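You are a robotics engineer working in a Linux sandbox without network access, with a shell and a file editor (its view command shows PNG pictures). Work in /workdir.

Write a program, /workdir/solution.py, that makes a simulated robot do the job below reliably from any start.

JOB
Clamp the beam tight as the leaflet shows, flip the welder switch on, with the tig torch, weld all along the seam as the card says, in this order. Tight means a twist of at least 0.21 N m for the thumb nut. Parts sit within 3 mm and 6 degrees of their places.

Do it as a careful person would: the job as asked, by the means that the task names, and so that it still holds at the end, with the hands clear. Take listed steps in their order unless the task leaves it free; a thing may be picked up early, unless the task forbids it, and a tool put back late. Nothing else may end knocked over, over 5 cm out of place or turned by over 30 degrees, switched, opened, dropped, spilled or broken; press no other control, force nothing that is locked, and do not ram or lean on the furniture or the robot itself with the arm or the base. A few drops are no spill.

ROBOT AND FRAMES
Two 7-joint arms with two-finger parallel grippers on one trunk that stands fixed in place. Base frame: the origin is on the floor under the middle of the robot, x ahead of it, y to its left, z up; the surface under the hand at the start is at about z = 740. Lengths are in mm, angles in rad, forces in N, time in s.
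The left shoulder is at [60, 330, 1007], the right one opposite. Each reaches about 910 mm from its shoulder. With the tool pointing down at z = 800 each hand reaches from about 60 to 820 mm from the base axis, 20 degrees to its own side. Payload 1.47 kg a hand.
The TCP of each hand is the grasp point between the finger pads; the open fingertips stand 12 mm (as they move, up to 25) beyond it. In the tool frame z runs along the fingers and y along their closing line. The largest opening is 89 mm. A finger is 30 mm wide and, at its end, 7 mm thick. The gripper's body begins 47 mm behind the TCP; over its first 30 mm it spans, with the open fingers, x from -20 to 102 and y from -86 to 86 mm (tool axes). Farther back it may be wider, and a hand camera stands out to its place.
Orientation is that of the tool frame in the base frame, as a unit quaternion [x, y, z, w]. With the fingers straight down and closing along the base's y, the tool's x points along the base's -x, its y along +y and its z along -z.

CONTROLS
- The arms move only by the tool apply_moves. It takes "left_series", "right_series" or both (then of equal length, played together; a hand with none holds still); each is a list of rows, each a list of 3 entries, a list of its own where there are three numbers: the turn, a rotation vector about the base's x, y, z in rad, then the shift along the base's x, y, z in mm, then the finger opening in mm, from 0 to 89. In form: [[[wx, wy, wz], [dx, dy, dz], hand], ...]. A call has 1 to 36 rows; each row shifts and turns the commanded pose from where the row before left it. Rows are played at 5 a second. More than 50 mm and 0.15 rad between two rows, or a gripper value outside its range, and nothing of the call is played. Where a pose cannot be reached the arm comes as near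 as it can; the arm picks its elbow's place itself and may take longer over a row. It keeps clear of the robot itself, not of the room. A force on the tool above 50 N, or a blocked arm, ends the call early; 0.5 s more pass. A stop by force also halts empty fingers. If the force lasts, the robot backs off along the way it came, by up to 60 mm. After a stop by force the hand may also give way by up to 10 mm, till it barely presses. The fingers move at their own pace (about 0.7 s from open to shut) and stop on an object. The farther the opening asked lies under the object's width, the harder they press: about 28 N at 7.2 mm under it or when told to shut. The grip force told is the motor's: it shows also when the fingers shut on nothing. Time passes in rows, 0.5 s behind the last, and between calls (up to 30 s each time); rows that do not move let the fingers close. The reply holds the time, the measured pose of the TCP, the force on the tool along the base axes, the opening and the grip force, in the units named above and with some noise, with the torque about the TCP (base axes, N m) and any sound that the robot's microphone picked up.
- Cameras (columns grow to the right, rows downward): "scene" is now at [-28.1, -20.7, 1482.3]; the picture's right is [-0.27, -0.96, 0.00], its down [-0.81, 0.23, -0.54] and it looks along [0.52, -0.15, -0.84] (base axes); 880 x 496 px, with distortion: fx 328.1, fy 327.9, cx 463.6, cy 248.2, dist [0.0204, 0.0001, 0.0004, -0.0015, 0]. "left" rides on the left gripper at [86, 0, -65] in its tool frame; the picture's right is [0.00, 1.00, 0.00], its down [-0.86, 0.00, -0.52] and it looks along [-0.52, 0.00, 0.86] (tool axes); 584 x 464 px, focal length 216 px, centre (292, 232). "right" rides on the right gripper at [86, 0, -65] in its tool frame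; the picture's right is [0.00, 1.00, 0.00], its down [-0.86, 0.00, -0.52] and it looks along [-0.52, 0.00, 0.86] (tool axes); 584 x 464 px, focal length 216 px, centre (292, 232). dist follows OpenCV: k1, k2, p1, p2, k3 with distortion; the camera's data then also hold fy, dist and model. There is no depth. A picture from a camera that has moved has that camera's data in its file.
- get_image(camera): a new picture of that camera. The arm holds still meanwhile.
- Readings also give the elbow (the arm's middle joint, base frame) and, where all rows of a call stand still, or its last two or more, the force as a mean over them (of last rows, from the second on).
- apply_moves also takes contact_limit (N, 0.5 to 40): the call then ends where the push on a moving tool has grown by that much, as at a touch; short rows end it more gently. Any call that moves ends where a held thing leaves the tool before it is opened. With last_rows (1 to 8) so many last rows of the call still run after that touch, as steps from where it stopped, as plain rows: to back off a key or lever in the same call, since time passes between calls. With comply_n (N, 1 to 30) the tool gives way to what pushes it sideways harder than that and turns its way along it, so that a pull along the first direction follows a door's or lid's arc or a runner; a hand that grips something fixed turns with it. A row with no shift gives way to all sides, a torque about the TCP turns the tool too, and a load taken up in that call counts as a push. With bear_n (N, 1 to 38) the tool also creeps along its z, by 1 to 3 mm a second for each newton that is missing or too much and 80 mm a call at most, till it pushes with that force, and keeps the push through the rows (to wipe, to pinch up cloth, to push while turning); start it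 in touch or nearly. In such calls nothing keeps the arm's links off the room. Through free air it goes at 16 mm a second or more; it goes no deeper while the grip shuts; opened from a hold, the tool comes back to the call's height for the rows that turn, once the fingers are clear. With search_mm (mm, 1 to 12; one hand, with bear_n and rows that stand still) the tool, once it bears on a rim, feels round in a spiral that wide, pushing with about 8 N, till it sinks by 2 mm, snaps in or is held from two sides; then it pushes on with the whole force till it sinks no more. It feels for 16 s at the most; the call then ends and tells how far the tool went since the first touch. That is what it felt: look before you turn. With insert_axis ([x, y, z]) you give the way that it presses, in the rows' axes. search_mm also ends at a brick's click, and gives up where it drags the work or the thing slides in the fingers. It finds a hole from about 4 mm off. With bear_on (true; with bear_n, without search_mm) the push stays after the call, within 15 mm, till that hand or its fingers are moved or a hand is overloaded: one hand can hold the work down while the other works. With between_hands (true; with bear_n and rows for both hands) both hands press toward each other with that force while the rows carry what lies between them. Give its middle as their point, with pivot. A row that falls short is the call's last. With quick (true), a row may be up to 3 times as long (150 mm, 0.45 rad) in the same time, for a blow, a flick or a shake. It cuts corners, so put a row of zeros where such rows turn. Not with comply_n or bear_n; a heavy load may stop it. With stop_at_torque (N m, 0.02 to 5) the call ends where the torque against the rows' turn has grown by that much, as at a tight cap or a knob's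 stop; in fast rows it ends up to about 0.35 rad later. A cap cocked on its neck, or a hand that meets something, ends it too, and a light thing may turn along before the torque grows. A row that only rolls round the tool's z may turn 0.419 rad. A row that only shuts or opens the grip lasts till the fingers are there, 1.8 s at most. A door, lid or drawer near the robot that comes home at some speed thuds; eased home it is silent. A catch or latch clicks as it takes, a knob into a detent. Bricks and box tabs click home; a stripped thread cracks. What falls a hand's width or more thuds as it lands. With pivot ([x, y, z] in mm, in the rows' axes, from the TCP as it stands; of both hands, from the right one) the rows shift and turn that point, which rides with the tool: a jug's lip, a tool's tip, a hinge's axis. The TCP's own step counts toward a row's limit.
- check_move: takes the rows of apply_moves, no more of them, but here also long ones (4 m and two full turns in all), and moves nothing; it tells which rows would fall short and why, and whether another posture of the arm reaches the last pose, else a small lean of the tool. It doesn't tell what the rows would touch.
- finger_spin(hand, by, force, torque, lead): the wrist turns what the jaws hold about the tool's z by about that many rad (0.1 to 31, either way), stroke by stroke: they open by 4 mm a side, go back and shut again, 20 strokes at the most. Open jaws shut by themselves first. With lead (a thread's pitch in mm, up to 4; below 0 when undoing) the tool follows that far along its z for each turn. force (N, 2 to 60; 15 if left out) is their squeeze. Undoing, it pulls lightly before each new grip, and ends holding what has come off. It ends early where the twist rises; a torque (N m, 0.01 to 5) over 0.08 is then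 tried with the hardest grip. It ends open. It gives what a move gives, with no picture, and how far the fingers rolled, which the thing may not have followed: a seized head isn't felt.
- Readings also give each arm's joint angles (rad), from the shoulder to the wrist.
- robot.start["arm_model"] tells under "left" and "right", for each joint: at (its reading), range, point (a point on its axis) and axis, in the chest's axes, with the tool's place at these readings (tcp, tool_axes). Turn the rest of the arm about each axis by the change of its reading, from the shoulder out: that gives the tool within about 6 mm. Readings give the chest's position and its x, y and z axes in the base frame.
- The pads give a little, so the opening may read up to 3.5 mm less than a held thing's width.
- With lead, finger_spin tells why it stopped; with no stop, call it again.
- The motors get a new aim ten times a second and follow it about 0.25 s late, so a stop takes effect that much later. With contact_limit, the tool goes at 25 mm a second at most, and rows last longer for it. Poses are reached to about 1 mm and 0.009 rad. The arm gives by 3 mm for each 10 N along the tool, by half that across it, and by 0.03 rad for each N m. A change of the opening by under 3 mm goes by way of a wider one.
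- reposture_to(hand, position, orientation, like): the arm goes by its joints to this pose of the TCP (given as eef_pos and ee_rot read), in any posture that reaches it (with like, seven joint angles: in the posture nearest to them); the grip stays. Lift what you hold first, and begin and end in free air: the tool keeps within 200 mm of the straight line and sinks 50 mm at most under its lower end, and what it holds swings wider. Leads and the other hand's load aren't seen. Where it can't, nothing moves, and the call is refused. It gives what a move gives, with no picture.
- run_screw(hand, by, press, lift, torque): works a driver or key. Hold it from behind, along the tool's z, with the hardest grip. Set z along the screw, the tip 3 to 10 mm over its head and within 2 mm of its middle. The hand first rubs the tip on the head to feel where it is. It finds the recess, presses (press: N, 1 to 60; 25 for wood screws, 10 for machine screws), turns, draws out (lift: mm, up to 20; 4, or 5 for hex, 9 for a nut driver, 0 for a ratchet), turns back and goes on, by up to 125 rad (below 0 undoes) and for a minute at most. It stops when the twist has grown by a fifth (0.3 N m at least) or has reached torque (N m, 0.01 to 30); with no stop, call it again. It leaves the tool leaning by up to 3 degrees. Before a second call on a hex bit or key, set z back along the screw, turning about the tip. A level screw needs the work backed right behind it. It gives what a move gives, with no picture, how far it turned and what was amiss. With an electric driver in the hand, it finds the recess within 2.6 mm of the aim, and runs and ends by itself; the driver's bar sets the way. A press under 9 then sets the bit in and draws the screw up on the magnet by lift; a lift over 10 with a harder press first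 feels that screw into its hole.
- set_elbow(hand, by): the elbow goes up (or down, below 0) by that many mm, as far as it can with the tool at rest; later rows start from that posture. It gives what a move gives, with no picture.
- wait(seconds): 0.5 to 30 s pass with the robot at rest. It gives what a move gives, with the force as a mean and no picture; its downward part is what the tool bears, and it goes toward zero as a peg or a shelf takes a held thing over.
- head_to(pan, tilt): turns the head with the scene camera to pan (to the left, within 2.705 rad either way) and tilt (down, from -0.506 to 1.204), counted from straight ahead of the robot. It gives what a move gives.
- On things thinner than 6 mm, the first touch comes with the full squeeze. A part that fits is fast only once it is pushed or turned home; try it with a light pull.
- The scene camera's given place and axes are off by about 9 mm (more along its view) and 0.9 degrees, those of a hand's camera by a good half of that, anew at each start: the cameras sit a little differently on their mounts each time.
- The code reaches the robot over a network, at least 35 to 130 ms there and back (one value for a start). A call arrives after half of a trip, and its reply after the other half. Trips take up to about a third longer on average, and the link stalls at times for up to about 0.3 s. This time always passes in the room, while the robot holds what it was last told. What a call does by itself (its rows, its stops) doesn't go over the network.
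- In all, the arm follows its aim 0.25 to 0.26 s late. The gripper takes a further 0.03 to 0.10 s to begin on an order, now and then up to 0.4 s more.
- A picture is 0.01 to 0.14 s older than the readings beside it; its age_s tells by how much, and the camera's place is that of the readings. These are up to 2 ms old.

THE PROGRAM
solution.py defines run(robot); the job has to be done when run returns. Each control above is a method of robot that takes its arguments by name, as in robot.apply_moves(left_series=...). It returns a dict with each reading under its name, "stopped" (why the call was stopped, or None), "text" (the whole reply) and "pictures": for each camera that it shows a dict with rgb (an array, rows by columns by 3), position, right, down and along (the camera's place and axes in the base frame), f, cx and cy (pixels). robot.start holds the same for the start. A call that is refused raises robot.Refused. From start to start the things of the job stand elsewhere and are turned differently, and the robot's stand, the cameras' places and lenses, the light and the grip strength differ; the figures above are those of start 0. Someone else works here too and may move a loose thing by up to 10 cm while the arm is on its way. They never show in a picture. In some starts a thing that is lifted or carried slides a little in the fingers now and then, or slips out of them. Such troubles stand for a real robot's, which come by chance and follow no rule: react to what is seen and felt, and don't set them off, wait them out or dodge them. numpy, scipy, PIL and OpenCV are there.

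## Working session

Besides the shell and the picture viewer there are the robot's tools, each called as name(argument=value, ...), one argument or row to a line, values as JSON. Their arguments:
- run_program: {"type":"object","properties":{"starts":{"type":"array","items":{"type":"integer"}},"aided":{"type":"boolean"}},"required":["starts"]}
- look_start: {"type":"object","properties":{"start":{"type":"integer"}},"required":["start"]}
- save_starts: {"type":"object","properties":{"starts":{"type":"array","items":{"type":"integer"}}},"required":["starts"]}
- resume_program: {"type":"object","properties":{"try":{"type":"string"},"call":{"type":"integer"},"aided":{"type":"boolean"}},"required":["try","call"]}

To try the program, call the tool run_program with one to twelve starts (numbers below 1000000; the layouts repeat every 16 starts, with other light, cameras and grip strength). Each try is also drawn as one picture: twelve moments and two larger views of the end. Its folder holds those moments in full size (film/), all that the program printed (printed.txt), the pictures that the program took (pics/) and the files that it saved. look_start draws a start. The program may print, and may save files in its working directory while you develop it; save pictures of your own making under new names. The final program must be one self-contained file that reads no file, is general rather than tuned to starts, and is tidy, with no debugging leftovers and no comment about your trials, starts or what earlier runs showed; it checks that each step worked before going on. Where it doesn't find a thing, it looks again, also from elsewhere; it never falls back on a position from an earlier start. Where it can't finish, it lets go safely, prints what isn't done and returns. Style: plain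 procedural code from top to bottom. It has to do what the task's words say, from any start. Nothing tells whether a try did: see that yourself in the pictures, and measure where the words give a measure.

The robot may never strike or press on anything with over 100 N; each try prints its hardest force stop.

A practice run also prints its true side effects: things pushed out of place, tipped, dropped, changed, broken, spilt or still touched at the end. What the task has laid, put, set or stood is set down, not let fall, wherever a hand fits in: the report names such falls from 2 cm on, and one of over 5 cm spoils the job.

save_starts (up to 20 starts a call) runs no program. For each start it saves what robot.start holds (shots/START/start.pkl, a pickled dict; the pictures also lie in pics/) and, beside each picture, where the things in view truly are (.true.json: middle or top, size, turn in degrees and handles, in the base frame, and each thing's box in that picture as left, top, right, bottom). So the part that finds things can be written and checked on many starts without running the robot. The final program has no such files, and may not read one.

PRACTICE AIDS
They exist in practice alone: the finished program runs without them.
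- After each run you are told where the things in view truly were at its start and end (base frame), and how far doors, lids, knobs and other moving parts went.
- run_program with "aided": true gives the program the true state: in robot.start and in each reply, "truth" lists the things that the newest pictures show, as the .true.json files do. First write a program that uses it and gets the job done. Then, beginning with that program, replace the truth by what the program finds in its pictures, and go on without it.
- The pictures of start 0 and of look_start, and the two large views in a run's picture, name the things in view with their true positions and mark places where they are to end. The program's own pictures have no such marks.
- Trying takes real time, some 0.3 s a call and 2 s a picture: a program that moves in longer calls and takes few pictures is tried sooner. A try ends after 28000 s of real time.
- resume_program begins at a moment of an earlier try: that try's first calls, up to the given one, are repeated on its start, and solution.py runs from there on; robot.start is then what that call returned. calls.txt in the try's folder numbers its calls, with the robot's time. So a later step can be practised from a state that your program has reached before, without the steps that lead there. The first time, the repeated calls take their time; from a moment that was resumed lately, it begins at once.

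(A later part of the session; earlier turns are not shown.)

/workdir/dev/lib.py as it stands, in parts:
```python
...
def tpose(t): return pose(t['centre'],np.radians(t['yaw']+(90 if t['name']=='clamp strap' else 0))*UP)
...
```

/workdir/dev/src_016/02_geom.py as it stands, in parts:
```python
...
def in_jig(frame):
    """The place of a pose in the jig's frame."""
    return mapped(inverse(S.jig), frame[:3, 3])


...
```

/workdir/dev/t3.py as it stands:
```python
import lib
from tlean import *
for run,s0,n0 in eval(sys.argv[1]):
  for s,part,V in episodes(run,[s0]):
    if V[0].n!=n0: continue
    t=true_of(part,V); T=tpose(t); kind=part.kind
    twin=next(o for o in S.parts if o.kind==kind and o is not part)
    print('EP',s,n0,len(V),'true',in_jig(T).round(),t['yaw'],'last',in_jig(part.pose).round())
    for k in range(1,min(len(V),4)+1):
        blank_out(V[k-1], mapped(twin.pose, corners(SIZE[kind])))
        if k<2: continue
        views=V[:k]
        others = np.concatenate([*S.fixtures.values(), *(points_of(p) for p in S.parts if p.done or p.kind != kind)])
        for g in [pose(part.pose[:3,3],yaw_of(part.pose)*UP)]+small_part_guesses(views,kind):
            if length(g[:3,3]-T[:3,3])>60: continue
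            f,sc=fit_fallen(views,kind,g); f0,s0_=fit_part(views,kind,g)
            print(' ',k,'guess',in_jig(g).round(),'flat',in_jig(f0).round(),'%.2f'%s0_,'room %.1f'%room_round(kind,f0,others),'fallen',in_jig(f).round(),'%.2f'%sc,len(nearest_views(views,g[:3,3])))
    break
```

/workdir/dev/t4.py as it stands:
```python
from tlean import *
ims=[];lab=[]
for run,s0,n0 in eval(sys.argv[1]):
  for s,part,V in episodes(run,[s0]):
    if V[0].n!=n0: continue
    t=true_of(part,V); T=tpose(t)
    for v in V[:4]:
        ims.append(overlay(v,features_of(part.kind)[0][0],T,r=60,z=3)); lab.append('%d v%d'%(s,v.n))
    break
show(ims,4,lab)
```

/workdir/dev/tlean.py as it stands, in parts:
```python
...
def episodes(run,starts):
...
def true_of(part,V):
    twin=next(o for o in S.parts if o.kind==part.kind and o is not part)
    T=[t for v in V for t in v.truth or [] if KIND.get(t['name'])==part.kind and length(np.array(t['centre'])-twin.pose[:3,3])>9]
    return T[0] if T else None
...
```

```bash
cd /workdir/dev && cat lg; echo ---0; ./lg 23 0 170 | tail -n +9 | head -20; echo ---2; ./lg 23 2 150 | grep -E 'nut' | grep -v -E 'close_on|lower|carry' | tail -n +2 | head -70; echo ---4; ./lg 23 4 170 | tail -8; echo ---10; ./lg 23 10 170 | tail -8
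```

```text
#!/bin/bash
# lg run start : shortened log
cat /workdir/runs/$(printf %03d $1)_start$2/log.txt | sed -E "s/\{(left|right) [0-9.]+\}//; s/\['stopped in row ([0-9]+) \((left|right) hand\): /r\1 /; s/'\]//; s/ 0\.0 0\.0>/>/g; s/the torque grew by the amount asked/TORQUE/" | cut -c1-${3:-150}
---0
  80.2  plan_next_move {run-off piece <-206.3 271.5 12.5|144.5>} <0.0 -213.4 24.5|0.0> ->  
 101.2   close_on  -> True 
 101.2  take  -> True 
 108.6   DROP run-off piece 9 18 <-45.0 -103.6 49.2|172.2 -0.1 -0.3>
 108.6  carry  <0.0 -213.4 24.5|-180.0> -> False 
 111.9  put_back  -> None 
---2
 693.9  plan_next_move {nut <110.7 306.5 8.5|0.0>} <42.0 0.0 66.5|-0.0> ->  
 708.9   DROP nut 11 11 <110.9 306.6 44.6|150.0 0.1 0.2>
 719.2  find_again {nut <111.0 306.6 8.5|0.0>} -> None 
 719.2  plan_next_move {nut <111.0 306.6 8.5|0.0>} <42.0 0.0 66.5|-0.0> ->  
 738.6  plan_next_move {nut <194.7 -3.0 8.5|0.0>} <-42.0 0.0 66.5|-0.0> ->  
 753.5   DROP nut 9 9 <-41.1 1.6 84.2|180.0 -0.1 0.1>
 762.7  find_again {nut <-42.5 0.7 73.1|30.2 0.4 32.1>} -> None 
 762.7  plan_next_move {nut <-42.5 0.7 73.1|30.2 0.4 32.1>} <-42.0 0.0 66.5|-0.0> ->  (cpu 6.0)
 787.1  find_again {nut <-42.8 0.9 71.9|31.6 2.1 32.1>} -> None 
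 787.1  plan_next_move {nut <-42.8 0.9 71.9|31.6 2.1 32.1>} <-42.0 0.0 66.5|-0.0> ->  (cpu 6.2)
 812.2  find_again {nut <-42.0 -0.8 71.9|-1.4 6.1 -26.8>} -> None 
 812.2  plan_next_move {nut <-42.0 -0.8 71.9|-1.4 6.1 -26.8>} <-42.0 0.0 66.5|-0.0> ->  (cpu 6.7)
 846.2  find_again {nut <-42.4 0.8 66.3|1.0 -4.9 -22.3>} -> None 
 846.2  plan_next_move {nut <-42.4 0.8 66.3|1.0 -4.9 -22.3>} <-42.0 0.0 66.5|-0.0> ->  (cpu 7.0)
 879.5  find_again {nut <-42.5 -0.1 70.3|-2.1 8.8 -26.9>} -> None 
 879.5  plan_next_move {nut <-42.5 -0.1 70.3|-2.1 8.8 -26.9>} <-42.0 0.0 66.5|-0.0> ->  (cpu 6.9)
 909.2  find_again {nut <-43.8 15.1 28.9|60.0 -0.0 32.1>} -> None 
 909.2  plan_next_move {nut <-43.8 15.1 28.9|60.0 -0.0 32.1>} <-42.0 0.0 66.5|-0.0> ->  (cpu 7.2)
 933.0  find_again {nut <-42.9 1.2 68.9|1.4 10.6 14.5>} -> None 
 933.0  plan_next_move {nut <-42.9 1.2 68.9|1.4 10.6 14.5>} <-42.0 0.0 66.5|-0.0> ->  (cpu 7.3)
 961.9  find_again {nut <-42.4 0.5 68.1|0.7 -3.0 -27.5>} -> None 
 961.9  plan_next_move {nut <-42.4 0.5 68.1|0.7 -3.0 -27.5>} <-42.0 0.0 66.5|-0.0> ->  (cpu 6.5)
 990.9  find_again {nut <-43.0 1.3 68.2|1.6 11.9 15.4>} -> None 
 990.9  plan_next_move {nut <-43.0 1.3 68.2|1.6 11.9 15.4>} <-42.0 0.0 66.5|-0.0> ->  (cpu 7.2)
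1019.9  find_again {nut <-43.0 0.4 73.2|59.4 -2.7 32.1>} -> None 
1019.9  plan_next_move {nut <-43.0 0.4 73.2|59.4 -2.7 32.1>} <-42.0 0.0 66.5|-0.0> ->  (cpu 6.1)
1046.9  find_again {nut <-42.5 -0.1 69.5|0.0 -0.2 -26.0>} -> None 
1046.9  plan_next_move {nut <-42.5 -0.1 69.5|0.0 -0.2 -26.0>} <-42.0 0.0 66.5|-0.0> ->  (cpu 6.6)
1076.2  find_again {nut <-42.6 -0.4 70.7|-2.4 11.4 -24.0>} -> None 
---4
 688.0  put_back  -> None 
 698.0  find_again {nut <-117.8 366.9 8.5|180.0 -0.0 -0.0>} -> None 
 698.0  plan_next_move {nut <-117.8 366.9 8.5|180.0 -0.0 -0.0>} <-42.0 0.0 66.5|0.0> ->  (cpu 3.7)
 715.2   close_on  -> True 
 715.2  take  -> True 
 720.4   #464 ['heard: thud', 'stopped in row 15 (left hand): the held thing left the tool F [-0.6, 0.0, -0.3] T [-0.04, -0.02, -0.01] w 0.1 at [-101.61  433.29   66.  ] 
 720.4  carry  <-102.0 412.2 20.1|-180.0 -85.5 -0.0> -> False 
 723.0  put_back  -> None 
---10
 535.9  lies_home  <-42.0 0.0 44.0|-0.0> -> True 
 535.9  plan_next_move {nut <181.9 71.8 8.5|0.0>} <42.0 -0.0 66.5|-0.0> ->  
 544.9   close_on  -> True 
 544.9  take  -> True 
 548.8   #347 ['heard: thud F [0.2, -0.4, 0.3] T [0.02, 0.0, -0.01] w 50.4 at [ 42.52  -0.58 105.1 ] q [ 0.2   0.41  0.43  1.92 -0.21  0.86 -0.32]
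 550.4   DROP nut 4 6 <42.5 -0.5 85.9|119.7 0.1 0.1>
 550.4  carry  <42.0 -0.0 66.5|120.0> -> False 
 552.8  put_back  -> None 
```

```bash
cd /workdir/dev && ./lg 23 2 190 | awk '$1>750 && $1<850'; cat > t7.py <<'E'
from tlean import *
for run,s0 in eval(sys.argv[1]):
  for s,part,V in episodes(run,[s0]):
    t=true_of(part,V); print(run,s,V[0].n,len(V),part.kind,t and in_jig(tpose(t)).round())
E
python3 t7.py '[(23,0),(23,2),(23,7),(23,10)]'; for s in 1 3 5 6 7 9 11 13; do echo; echo $s; ./lg 23 $s 150 | grep -E 'find_again|drag|work_tube' | awk '{printf "%s %s %s; ", $1, $2, $3}'; done
```

```text
 753.5   DROP nut 9 9 <-41.1 1.6 84.2|180.0 -0.1 0.1>
 753.5  carry  <-42.0 0.0 66.5|180.0> -> False 
 755.9  put_back  -> None 
 762.7  find_again {nut <-42.5 0.7 73.1|30.2 0.4 32.1>} -> None 
 762.7  plan_next_move {nut <-42.5 0.7 73.1|30.2 0.4 32.1>} <-42.0 0.0 66.5|-0.0> ->  (cpu 6.0)
 779.7   close_on  -> False 
 779.7  take  -> False 
 787.1  find_again {nut <-42.8 0.9 71.9|31.6 2.1 32.1>} -> None 
 787.1  plan_next_move {nut <-42.8 0.9 71.9|31.6 2.1 32.1>} <-42.0 0.0 66.5|-0.0> ->  (cpu 6.2)
 800.8   close_on  -> True 
 800.8  take  -> True 
 802.2   #476 r2 the held thing left the tool F [0.1, -0.3, -0.5] T [0.01, -0.01, -0.03] w 0.1 at [-37.28  -6.76 112.1 ] q [ 1.14  0.71 -0.42  1.41  0.09  1.28  0.2 ]
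 802.2  carry  <194.7 -3.0 13.5|60.0> -> False 
 804.8  put_back  -> None 
 812.2  find_again {nut <-42.0 -0.8 71.9|-1.4 6.1 -26.8>} -> None 
 812.2  plan_next_move {nut <-42.0 -0.8 71.9|-1.4 6.1 -26.8>} <-42.0 0.0 66.5|-0.0> ->  (cpu 6.7)
 834.0   close_on  -> True 
 834.0  take  -> True 
 835.4   #493 r2 the held thing left the tool F [-0.3, 0.8, 0.4] T [-0.03, -0.04, -0.02] w 0.0 at [-37.58   6.74 113.  ] q [ 0.65  0.37  0.02  1.88 -0.26  1.12 -0.25]
 835.4  carry  <194.7 -3.0 13.5|-60.0> -> False 
 838.0  put_back  -> None 
 846.2  find_again {nut <-42.4 0.8 66.3|1.0 -4.9 -22.3>} -> None 
 846.2  plan_next_move {nut <-42.4 0.8 66.3|1.0 -4.9 -22.3>} <-42.0 0.0 66.5|-0.0> ->  (cpu 7.0)
23 0 18 12 run-off piece [-101.   25.   37.]
23 2 18 2 run-off piece [ 23. 158.  31.]
23 2 21 2 run-off piece [ 46. 341.  12.]
23 2 26 2 run-off piece [ -2. 180.  24.]
23 2 30 2 tube [-125.    8.   12.]
23 2 32 2 tube [-190.   34.   12.]
23 2 35 5 strap [52.  0. 62.]
23 2 40 2 strap [53.  0. 62.]
23 2 42 2 strap [-29. 308.   7.]
23 2 47 2 strap [-53.  73.  19.]
23 2 50 2 strap [-53.  73.  19.]
23 2 53 2 strap [-53.  73.  19.]
23 2 55 2 strap [-82.  71.  16.]
23 2 58 2 strap [-167.  320.    7.]
23 2 63 2 nut [111. 306.   8.]
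23 2 68 2 nut [-42.   0.  67.]
23 2 70 2 nut [-42.   0.  67.]
23 2 72 2 nut [-42.   0.  67.]
23 2 74 2 nut [-42.   0.  67.]
23 2 77 2 nut [-42.   0.  67.]
23 2 79 2 nut [-42.   0.  67.]
23 2 81 2 nut [-42.   0.  67.]
23 2 84 2 nut [-42.   0.  67.]
23 2 86 2 nut [-42.   0.  67.]
23 2 89 2 nut [-42.   0.  67.]
23 2 91 2 nut [-42.   0.  67.]
23 2 93 2 nut [-42.   0.  67.]
23 7 18 2 run-off piece [-20. -38.  24.]
23 7 21 2 run-off piece [-20. -38.  24.]
23 7 25 2 run-off piece [  -0. -213.   24.]
23 7 30 2 run-off piece [-51. 373.  12.]
23 7 34 2 tube [-7. -1. 24.]
23 7 36 2 tube [-117.    8.   12.]
23 7 38 2 tube [-112.  -11.   12.]
23 7 41 2 strap [62. 36. 19.]
23 7 44 2 strap [62. 36. 19.]
23 7 47 2 strap [62. 36. 19.]
23 7 49 2 strap [87. 64. 15.]
23 7 52 2 strap [169. 245.   7.]
23 7 57 2 strap [-81. 129.  16.]
23 7 60 2 strap [-127.  393.    7.]
23 7 65 2 nut [96. 62.  8.]
23 7 67 2 nut [103. 252.   8.]
23 7 72 2 nut [-41. 154.  20.]
23 7 75 2 nut [-41. 154.  20.]
23 7 78 2 nut [-41. 154.  20.]
23 7 80 2 nut [-67. 171.  20.]
23 10 18 2 run-off piece [   9. -100.   24.]
23 10 23 2 run-off piece [-16. 224.  37.]
23 10 27 2 tube [15. 11. 37.]
23 10 29 2 tube None
23 10 31 2 tube [-159.  -44.   12.]
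23 10 34 2 strap None
23 10 39 2 strap [-47. 268.   7.]
23 10 42 2 strap [-47. 268.   7.]
23 10 45 2 strap [-47. 268.   7.]
23 10 47 2 strap [-55. 301.   7.]
23 10 52 12 nut [469. 167.  13.]

1
102.4 find_again {run-off; 159.5 find_again {run-off; 192.7 find_again {run-off; 243.9 find_again {tube; 318.3 work_tube_home {tube; 327.1 find_again {tube; 385.9 find_again {strap; 410.1 find_again {strap; 468.4 find_again {strap; 522.1 find_again {nut; 547.5 find_again {nut; 572.7 find_again {nut; 592.6 drag_clear {nut; 601.3 find_again {nut; 641.7 find_again {nut; 694.7 find_again {nut; 735.7 find_again {nut; 
3
114.2 find_again {run-off; 169.8 find_again {run-off; 224.4 find_again {tube; 250.2 find_again {tube; 275.1 find_again {tube; 350.4 work_tube_home {tube; 360.3 find_again {tube; 425.5 find_again {strap; 474.6 find_again {strap; 497.6 find_again {strap; 543.5 find_again {nut; 577.9 find_again {nut; 623.8 find_again {nut; 
5
105.3 find_again {run-off; 162.0 find_again {run-off; 215.9 find_again {tube; 237.1 find_again {tube; 265.0 find_again {tube; 383.0 work_tube_home {tube; 416.4 find_again {strap; 477.5 find_again {strap; 490.0 find_again {strap; 512.1 find_again {strap; 568.4 find_again {nut; 601.7 find_again {nut; 634.7 find_again {nut; 681.7 find_again {nut; 
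6
110.7 find_again {run-off; 165.9 find_again {run-off; 236.2 find_again {tube; 345.3 work_tube_home {tube; 369.1 find_again {strap; 424.2 find_again {strap; 461.5 find_again {strap; 517.9 find_again {nut; 560.8 find_again {nut; 577.5 find_again {nut; 632.1 find_again {nut; 673.3 find_again {nut; 
7
111.2 find_again {run-off; 133.3 find_again {run-off; 165.2 find_again {run-off; 236.0 find_again {run-off; 293.7 find_again {tube; 320.9 find_again {tube; 398.1 work_tube_home {tube; 406.8 find_again {tube; 475.2 find_again {strap; 507.8 find_again {strap; 539.1 find_again {strap; 568.0 drag_clear {strap; 575.6 find_again {strap; 616.0 find_again {strap; 671.5 find_again {strap; 714.2 find_again {strap; 772.7 find_again {nut; 811.4 find_again {nut; 864.2 find_again {nut; 884.9 find_again {nut; 905.8 find_again {nut; 923.8 drag_clear {nut; 932.3 find_again {nut; 
9
118.7 find_again {run-off; 173.9 find_again {run-off; 230.3 find_again {tube; 258.0 find_again {tube; 332.3 work_tube_home {tube; 342.3 find_again {tube; 406.9 find_again {strap; 453.8 find_again {strap; 501.2 find_again {nut; 564.1 find_again {nut; 579.5 drag_clear {nut; 586.7 find_again {nut; 621.9 find_again {nut; 
11
108.8 find_again {run-off; 165.0 find_again {run-off; 219.4 find_again {tube; 248.0 find_again {tube; 322.2 work_tube_home {tube; 330.7 find_again {tube; 393.7 find_again {strap; 444.6 find_again {strap; 469.0 find_again {strap; 499.7 find_again {strap; 529.2 find_again {strap; 582.5 find_again {nut; 620.9 find_again {nut; 667.1 find_again {nut; 694.0 find_again {nut; 
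13
121.0 find_again {run-off; 135.9 find_again {run-off; 179.4 find_again {run-off; 247.4 find_again {run-off; 311.0 find_again {tube; 389.2 work_tube_home {tube; 397.9 find_again {tube; 465.1 find_again {strap; 508.6 find_again {strap; 567.6 find_again {strap; 626.6 find_again {nut; 676.0 find_again {nut; 708.6 find_again {nut; 
```

```bash
cd /workdir/dev && ./lg 23 7 190 | awk '($1>105 && $1<166) || ($1>860 && $1<950)'; echo; ./lg 23 10 190 | awk '$1>380 && $1<520' | grep -v lower; echo; ./lg 23 2 190 | awk '$1>400 && $1<690'| grep -v lower
```

```text
 111.2  find_again {run-off piece <-83.0 -161.5 24.5|90.9>} -> None (cpu 2.1)
 111.2  plan_next_move {run-off piece <-83.0 -161.5 24.5|90.9>} <-0.0 -213.4 24.5|0.0> ->  
 123.4   close_on  -> False 
 123.4  take  -> False 
 133.3  find_again {run-off piece <-20.2 -38.1 24.5|161.6>} -> None (cpu 2.2)
 133.3  plan_next_move {run-off piece <-20.2 -38.1 24.5|161.6>} <-0.0 -213.4 24.5|0.0> ->  
 143.8   close_on  -> True 
 143.8  take  -> True 
 146.8  carry  <-0.0 -213.4 24.5|-180.0> -> True 
 150.6    #101 r11 CONTACT F [-0.8, 0.3, 0.5] T [0.01, -0.01, 0.02] w 25.3 at [   0.14 -212.12   51.2 ]
 150.6   lower  17 7 -> True 
 153.3   #103 r6 CONTACT F [0.6, 1.2, -1.1] T [0.05, 0.0, 0.01] w 24.6 at [   0.14 -213.82   51.7 ]
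 154.6   #104 r4 CONTACT F [-1.2, -0.4, 0.4] T [0.0, -0.02, 0.02] w 24.6 at [   0.34 -213.62   51.1 ]
 154.6  seat  -> True 
 158.1  lies_home  <-0.0 -213.4 24.5|0.0> -> False 
 165.2  find_again {run-off piece <-0.4 -214.1 24.3|179.6>} -> None (cpu 2.5)
 165.2  plan_next_move {run-off piece <-0.4 -214.1 24.3|179.6>} <-0.0 -213.4 24.5|0.0> ->  
 864.2  find_again {nut <-40.5 153.6 20.5|0.0>} -> None 
 864.2  plan_next_move {nut <-40.5 153.6 20.5|0.0>} <-42.0 0.0 66.5|0.0> ->  
 875.3    #518 r5 CONTACT F [0.0, -0.3, 1.0] T [-0.01, -0.04, -0.02] w 50.9 at [-40.46 153.28  59.4 ]
 876.5   close_on  -> False 
 876.5  take  -> False 
 884.9  find_again {nut <-41.2 153.9 20.5|0.0>} -> None 
 884.9  plan_next_move {nut <-41.2 153.9 20.5|0.0>} <-42.0 0.0 66.5|0.0> ->  
 896.2    #532 r5 CONTACT F [-0.9, 1.2, 1.9] T [0.0, -0.03, 0.01] w 50.7 at [-40.66 153.98  59.2 ]
 897.4   close_on  -> False 
 897.4  take  -> False 
 905.8  find_again {nut <-41.3 153.7 20.5|0.0>} -> None 
 905.8  plan_next_move {nut <-41.3 153.7 20.5|0.0>} <-42.0 0.0 66.5|0.0> ->  
 918.0    #543 r19 CONTACT F [-0.6, -0.5, 0.3] T [0.02, 0.04, 0.03] w 1.5 at [-41.46 154.18  53.7 ]
 923.8    #545 r2 the held thing left the tool F [-0.3, 0.3, 0.3] T [-0.02, 0.0, 0.02] w 2.1 at [-71.56 172.38  58.5 ] q [ 0.59  0.28  0.05  2.22 -0.04  0.63 -0.9 ]
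 923.8   press_on {nut <-41.3 153.7 20.5|0.0>} [473.76 -65.99 769.  ] [-30.31  17.5    0.  ] -> 29.35 
 923.8  drag_clear {nut <-41.3 153.7 20.5|0.0>} -> None 
 932.3  find_again {nut <-67.4 171.2 20.5|0.0>} -> None 
 932.3  plan_next_move {nut <-67.4 171.2 20.5|0.0>} <-42.0 0.0 66.5|0.0> ->  
 944.0   close_on  -> True 
 944.0  take  -> True 
 947.1  carry  <-42.0 0.0 66.5|-150.0> -> True 
 949.5    #563 r4 CONTACT F [-0.4, -0.7, -0.3] T [0.04, 0.01, -0.01] w 28.4 at [-41.76   0.18  91.4 ]

 386.4  find_again {strap <98.7 110.4 7.0|117.6>} -> None 
 386.4  plan_next_move {strap <98.7 110.4 7.0|117.6>} <42.0 -0.0 44.0|-0.0> ->  
 399.8   close_on  -> True 
 399.8  take  -> True 
 405.5  carry  <42.0 -0.0 44.0|180.0> -> True 
 409.4    #261 r11 CONTACT F [1.1, -0.4, 0.0] T [0.01, -0.02, 0.02] w 24.3 at [38.62  0.42 80.4 ]
 414.1    #262 ['the left tool went since the first touch: [1.6, 0.3, -14.0]', 'stopped in row 2 (left hand): it sank and bears again, or is held from two sides F [-1.0, -0.9, 0.5] T [-0.02,
 416.4    #264 r4 CONTACT F [0.1, -0.2, 0.2] T [-0.01, 0.02, 0.01] w 24.3 at [40.42  0.62 66.5 ]
 416.4  seat  -> True 
 419.9  lies_home  <42.0 -0.0 44.0|-0.0> -> True 
 419.9  plan_next_move {strap <-51.0 329.6 7.0|43.5>} <-42.0 0.0 44.0|-0.0> ->  
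 429.4   close_on  -> True 
 429.4  take  -> True 
 434.1   DROP strap 0 12 <-48.2 191.9 55.1|-154.4 0.1 -0.0>
 434.1  carry  <-42.0 0.0 44.0|180.0> -> False 
 436.7  put_back  -> None 
 443.5  find_again {strap <-47.2 267.8 7.0|5.9>} -> None 
 443.5  plan_next_move {strap <-47.2 267.8 7.0|5.9>} <-42.0 0.0 44.0|-0.0> ->  
 453.5    #292 r8 CONTACT F [-0.3, 0.4, 1.3] T [-0.04, -0.01, 0.0] w 45.7 at [-47.08 268.02  39.2 ]
 454.9   close_on  -> False 
 454.9  take  -> False 
 462.1  find_again {strap <-47.1 267.9 7.0|6.2>} -> None 
 462.1  plan_next_move {strap <-47.1 267.9 7.0|6.2>} <-42.0 0.0 44.0|-0.0> ->  
 472.2    #306 r7 CONTACT F [-0.6, -0.1, 1.0] T [-0.03, 0.01, 0.01] w 46.2 at [-46.08 268.52  39.1 ]
 473.6   close_on  -> False 
 473.6  take  -> False 
 481.0  find_again {strap <-47.0 268.0 7.0|6.3>} -> None 
 481.0  plan_next_move {strap <-47.0 268.0 7.0|6.3>} <-42.0 0.0 44.0|-0.0> ->  (cpu 9.5)
 497.4    #315 r20 CONTACT F [0.7, -0.3, 0.6] T [0.01, 0.04, 0.01] w 2.3 at [-46.58 267.62  38.6 ]
 503.2   press_on {strap <-47.0 268.0 7.0|6.3>} [417.91 297.92 754.  ] [-9.06 33.81  0.  ] -> 14.25 
 503.2  drag_clear {strap <-47.0 268.0 7.0|6.3>} -> None 
 511.6  find_again {strap <-54.9 301.1 7.0|6.2>} -> None 
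 511.6  plan_next_move {strap <-54.9 301.1 7.0|6.2>} <-42.0 0.0 44.0|-0.0> ->  

 423.1  find_again {strap <49.5 5.3 36.9|-85.9 75.6 -87.5>} -> None (cpu 2.7)
 423.1  plan_next_move {strap <49.5 5.3 36.9|-85.9 75.6 -87.5>} <42.0 0.0 44.0|-0.0> ->  (cpu 11.7)
 451.8   close_on  -> False 
 451.8  take  -> False 
 461.9  find_again {strap <50.3 0.4 47.9|2.7 3.6 -86.2>} -> None 
 461.9  plan_next_move {strap <50.3 0.4 47.9|2.7 3.6 -86.2>} <42.0 0.0 44.0|-0.0> ->  (cpu 11.0)
 482.5   close_on  -> True 
 482.5  take  -> True 
 491.8  carry  <-39.8 301.8 27.2|-138.1 43.0 0.0> -> True 
 495.8  seat  -> True 
 507.1  find_again {strap <-29.0 309.1 7.0|42.7>} -> None 
 507.1  plan_next_move {strap <-29.0 309.1 7.0|42.7>} <42.0 0.0 44.0|-0.0> ->  
 519.0   close_on  -> True 
 519.0  take  -> True 
 523.3  carry  <42.0 0.0 44.0|180.0> -> True 
 528.8    #318 r19 CONTACT F [-0.2, 1.9, -0.1] T [0.04, 0.08, 0.04] w 23.8 at [37.12 -0.56 64.7 ]
 528.8  seat  -> True 
 532.3  lies_home  <42.0 0.0 44.0|-0.0> -> True 
 532.3  plan_next_move {strap <-169.0 320.8 7.0|131.4>} <-42.0 0.0 44.0|-0.0> ->  
 543.5   close_on  -> True 
 543.5  take  -> True 
 550.4   DROP strap 11 12 <-40.8 0.6 82.0|-179.9 -0.1 0.0>
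 550.4  carry  <-42.0 0.0 44.0|180.0> -> False 
 553.1  put_back  -> None 
 559.9  find_again {strap <-53.4 73.6 24.6|120.3 10.1 -6.1>} -> None 
 559.9  plan_next_move {strap <-53.4 73.6 24.6|120.3 10.1 -6.1>} <-42.0 0.0 44.0|-0.0> ->  (cpu 16.2)
 580.8  take  -> False 
 591.8  find_again {strap <-53.0 73.0 24.6|121.6>} -> None 
 591.8  plan_next_move {strap <-53.0 73.0 24.6|121.6>} <-42.0 0.0 44.0|-0.0> ->  
 599.6    #357 r7 CONTACT F [0.2, 0.0, -0.5] T [0.01, 0.02, -0.02] w 33.6 at [-54.18  74.94  49.3 ]
 601.1   close_on  -> False 
 601.1  take  -> False 
 608.7  find_again {strap <-53.0 73.0 24.6|121.5>} -> None 
 608.7  plan_next_move {strap <-53.0 73.0 24.6|121.5>} <-42.0 0.0 44.0|-0.0> ->  
 620.6    #368 r21 CONTACT F [-0.6, 0.1, -0.3] T [0.01, 0.01, 0.0] w 2.4 at [-52.68  73.44  50.7 ]
 626.3   press_on {strap <-53.0 73.0 24.6|121.5>} [462.13   2.95 771.57] [-35.   0.   0.] -> 26.35 
 626.3  drag_clear {strap <-53.0 73.0 24.6|121.5>} -> None 
 633.5  find_again {strap <-84.4 73.1 10.7|120.1 22.0 -7.3>} -> None 
 633.5  plan_next_move {strap <-84.4 73.1 10.7|120.1 22.0 -7.3>} <-42.0 0.0 44.0|-0.0> ->  (cpu 7.3)
 648.8   close_on  -> True 
 648.8  take  -> True 
 652.7  carry  <-169.0 320.8 12.0|-48.6> -> True 
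 656.3    #386 r6 CONTACT F [0.9, -0.3, 0.1] T [-0.03, -0.06, -0.04] w 23.9 at [-163.48  315.34   32.1 ]
 656.3  seat  -> True 
 666.7  find_again {strap <-166.6 320.5 7.0|-49.1>} -> None 
 666.7  plan_next_move {strap <-166.6 320.5 7.0|-49.1>} <-42.0 0.0 44.0|-0.0> ->  
 674.9   close_on  -> True 
 674.9  take  -> True 
 679.3  carry  <-42.0 0.0 44.0|180.0> -> True 
 683.2    #404 r11 CONTACT F [0.1, 0.6, 0.0] T [0.01, 0.01, 0.0] w 24.1 at [-39.78  -0.46  80.5 ]
 688.2    #405 ['the left tool went since the first touch: [-1.7, 0.0, -14.0]', 'stopped in row 2 (left hand): it sank and bears again, or is held from two sides F [-0.3, 0.7, 0.0] T [0.01, 
```

```bash
cd /workdir/dev && python3 t4.py '[(23,0,18),(23,2,68),(23,2,35)]'; python3 t3.py '[(23,0,18)]'
```

```text
EP 0 18 12 true [-101.   25.   37.] -17.0 last [ -45. -104.   49.]
  4 guess [-82.  34.  12.] flat [-83.  34.  12.] 0.26 room -8.3 fallen [-83.  34.  12.] 0.00 4
```

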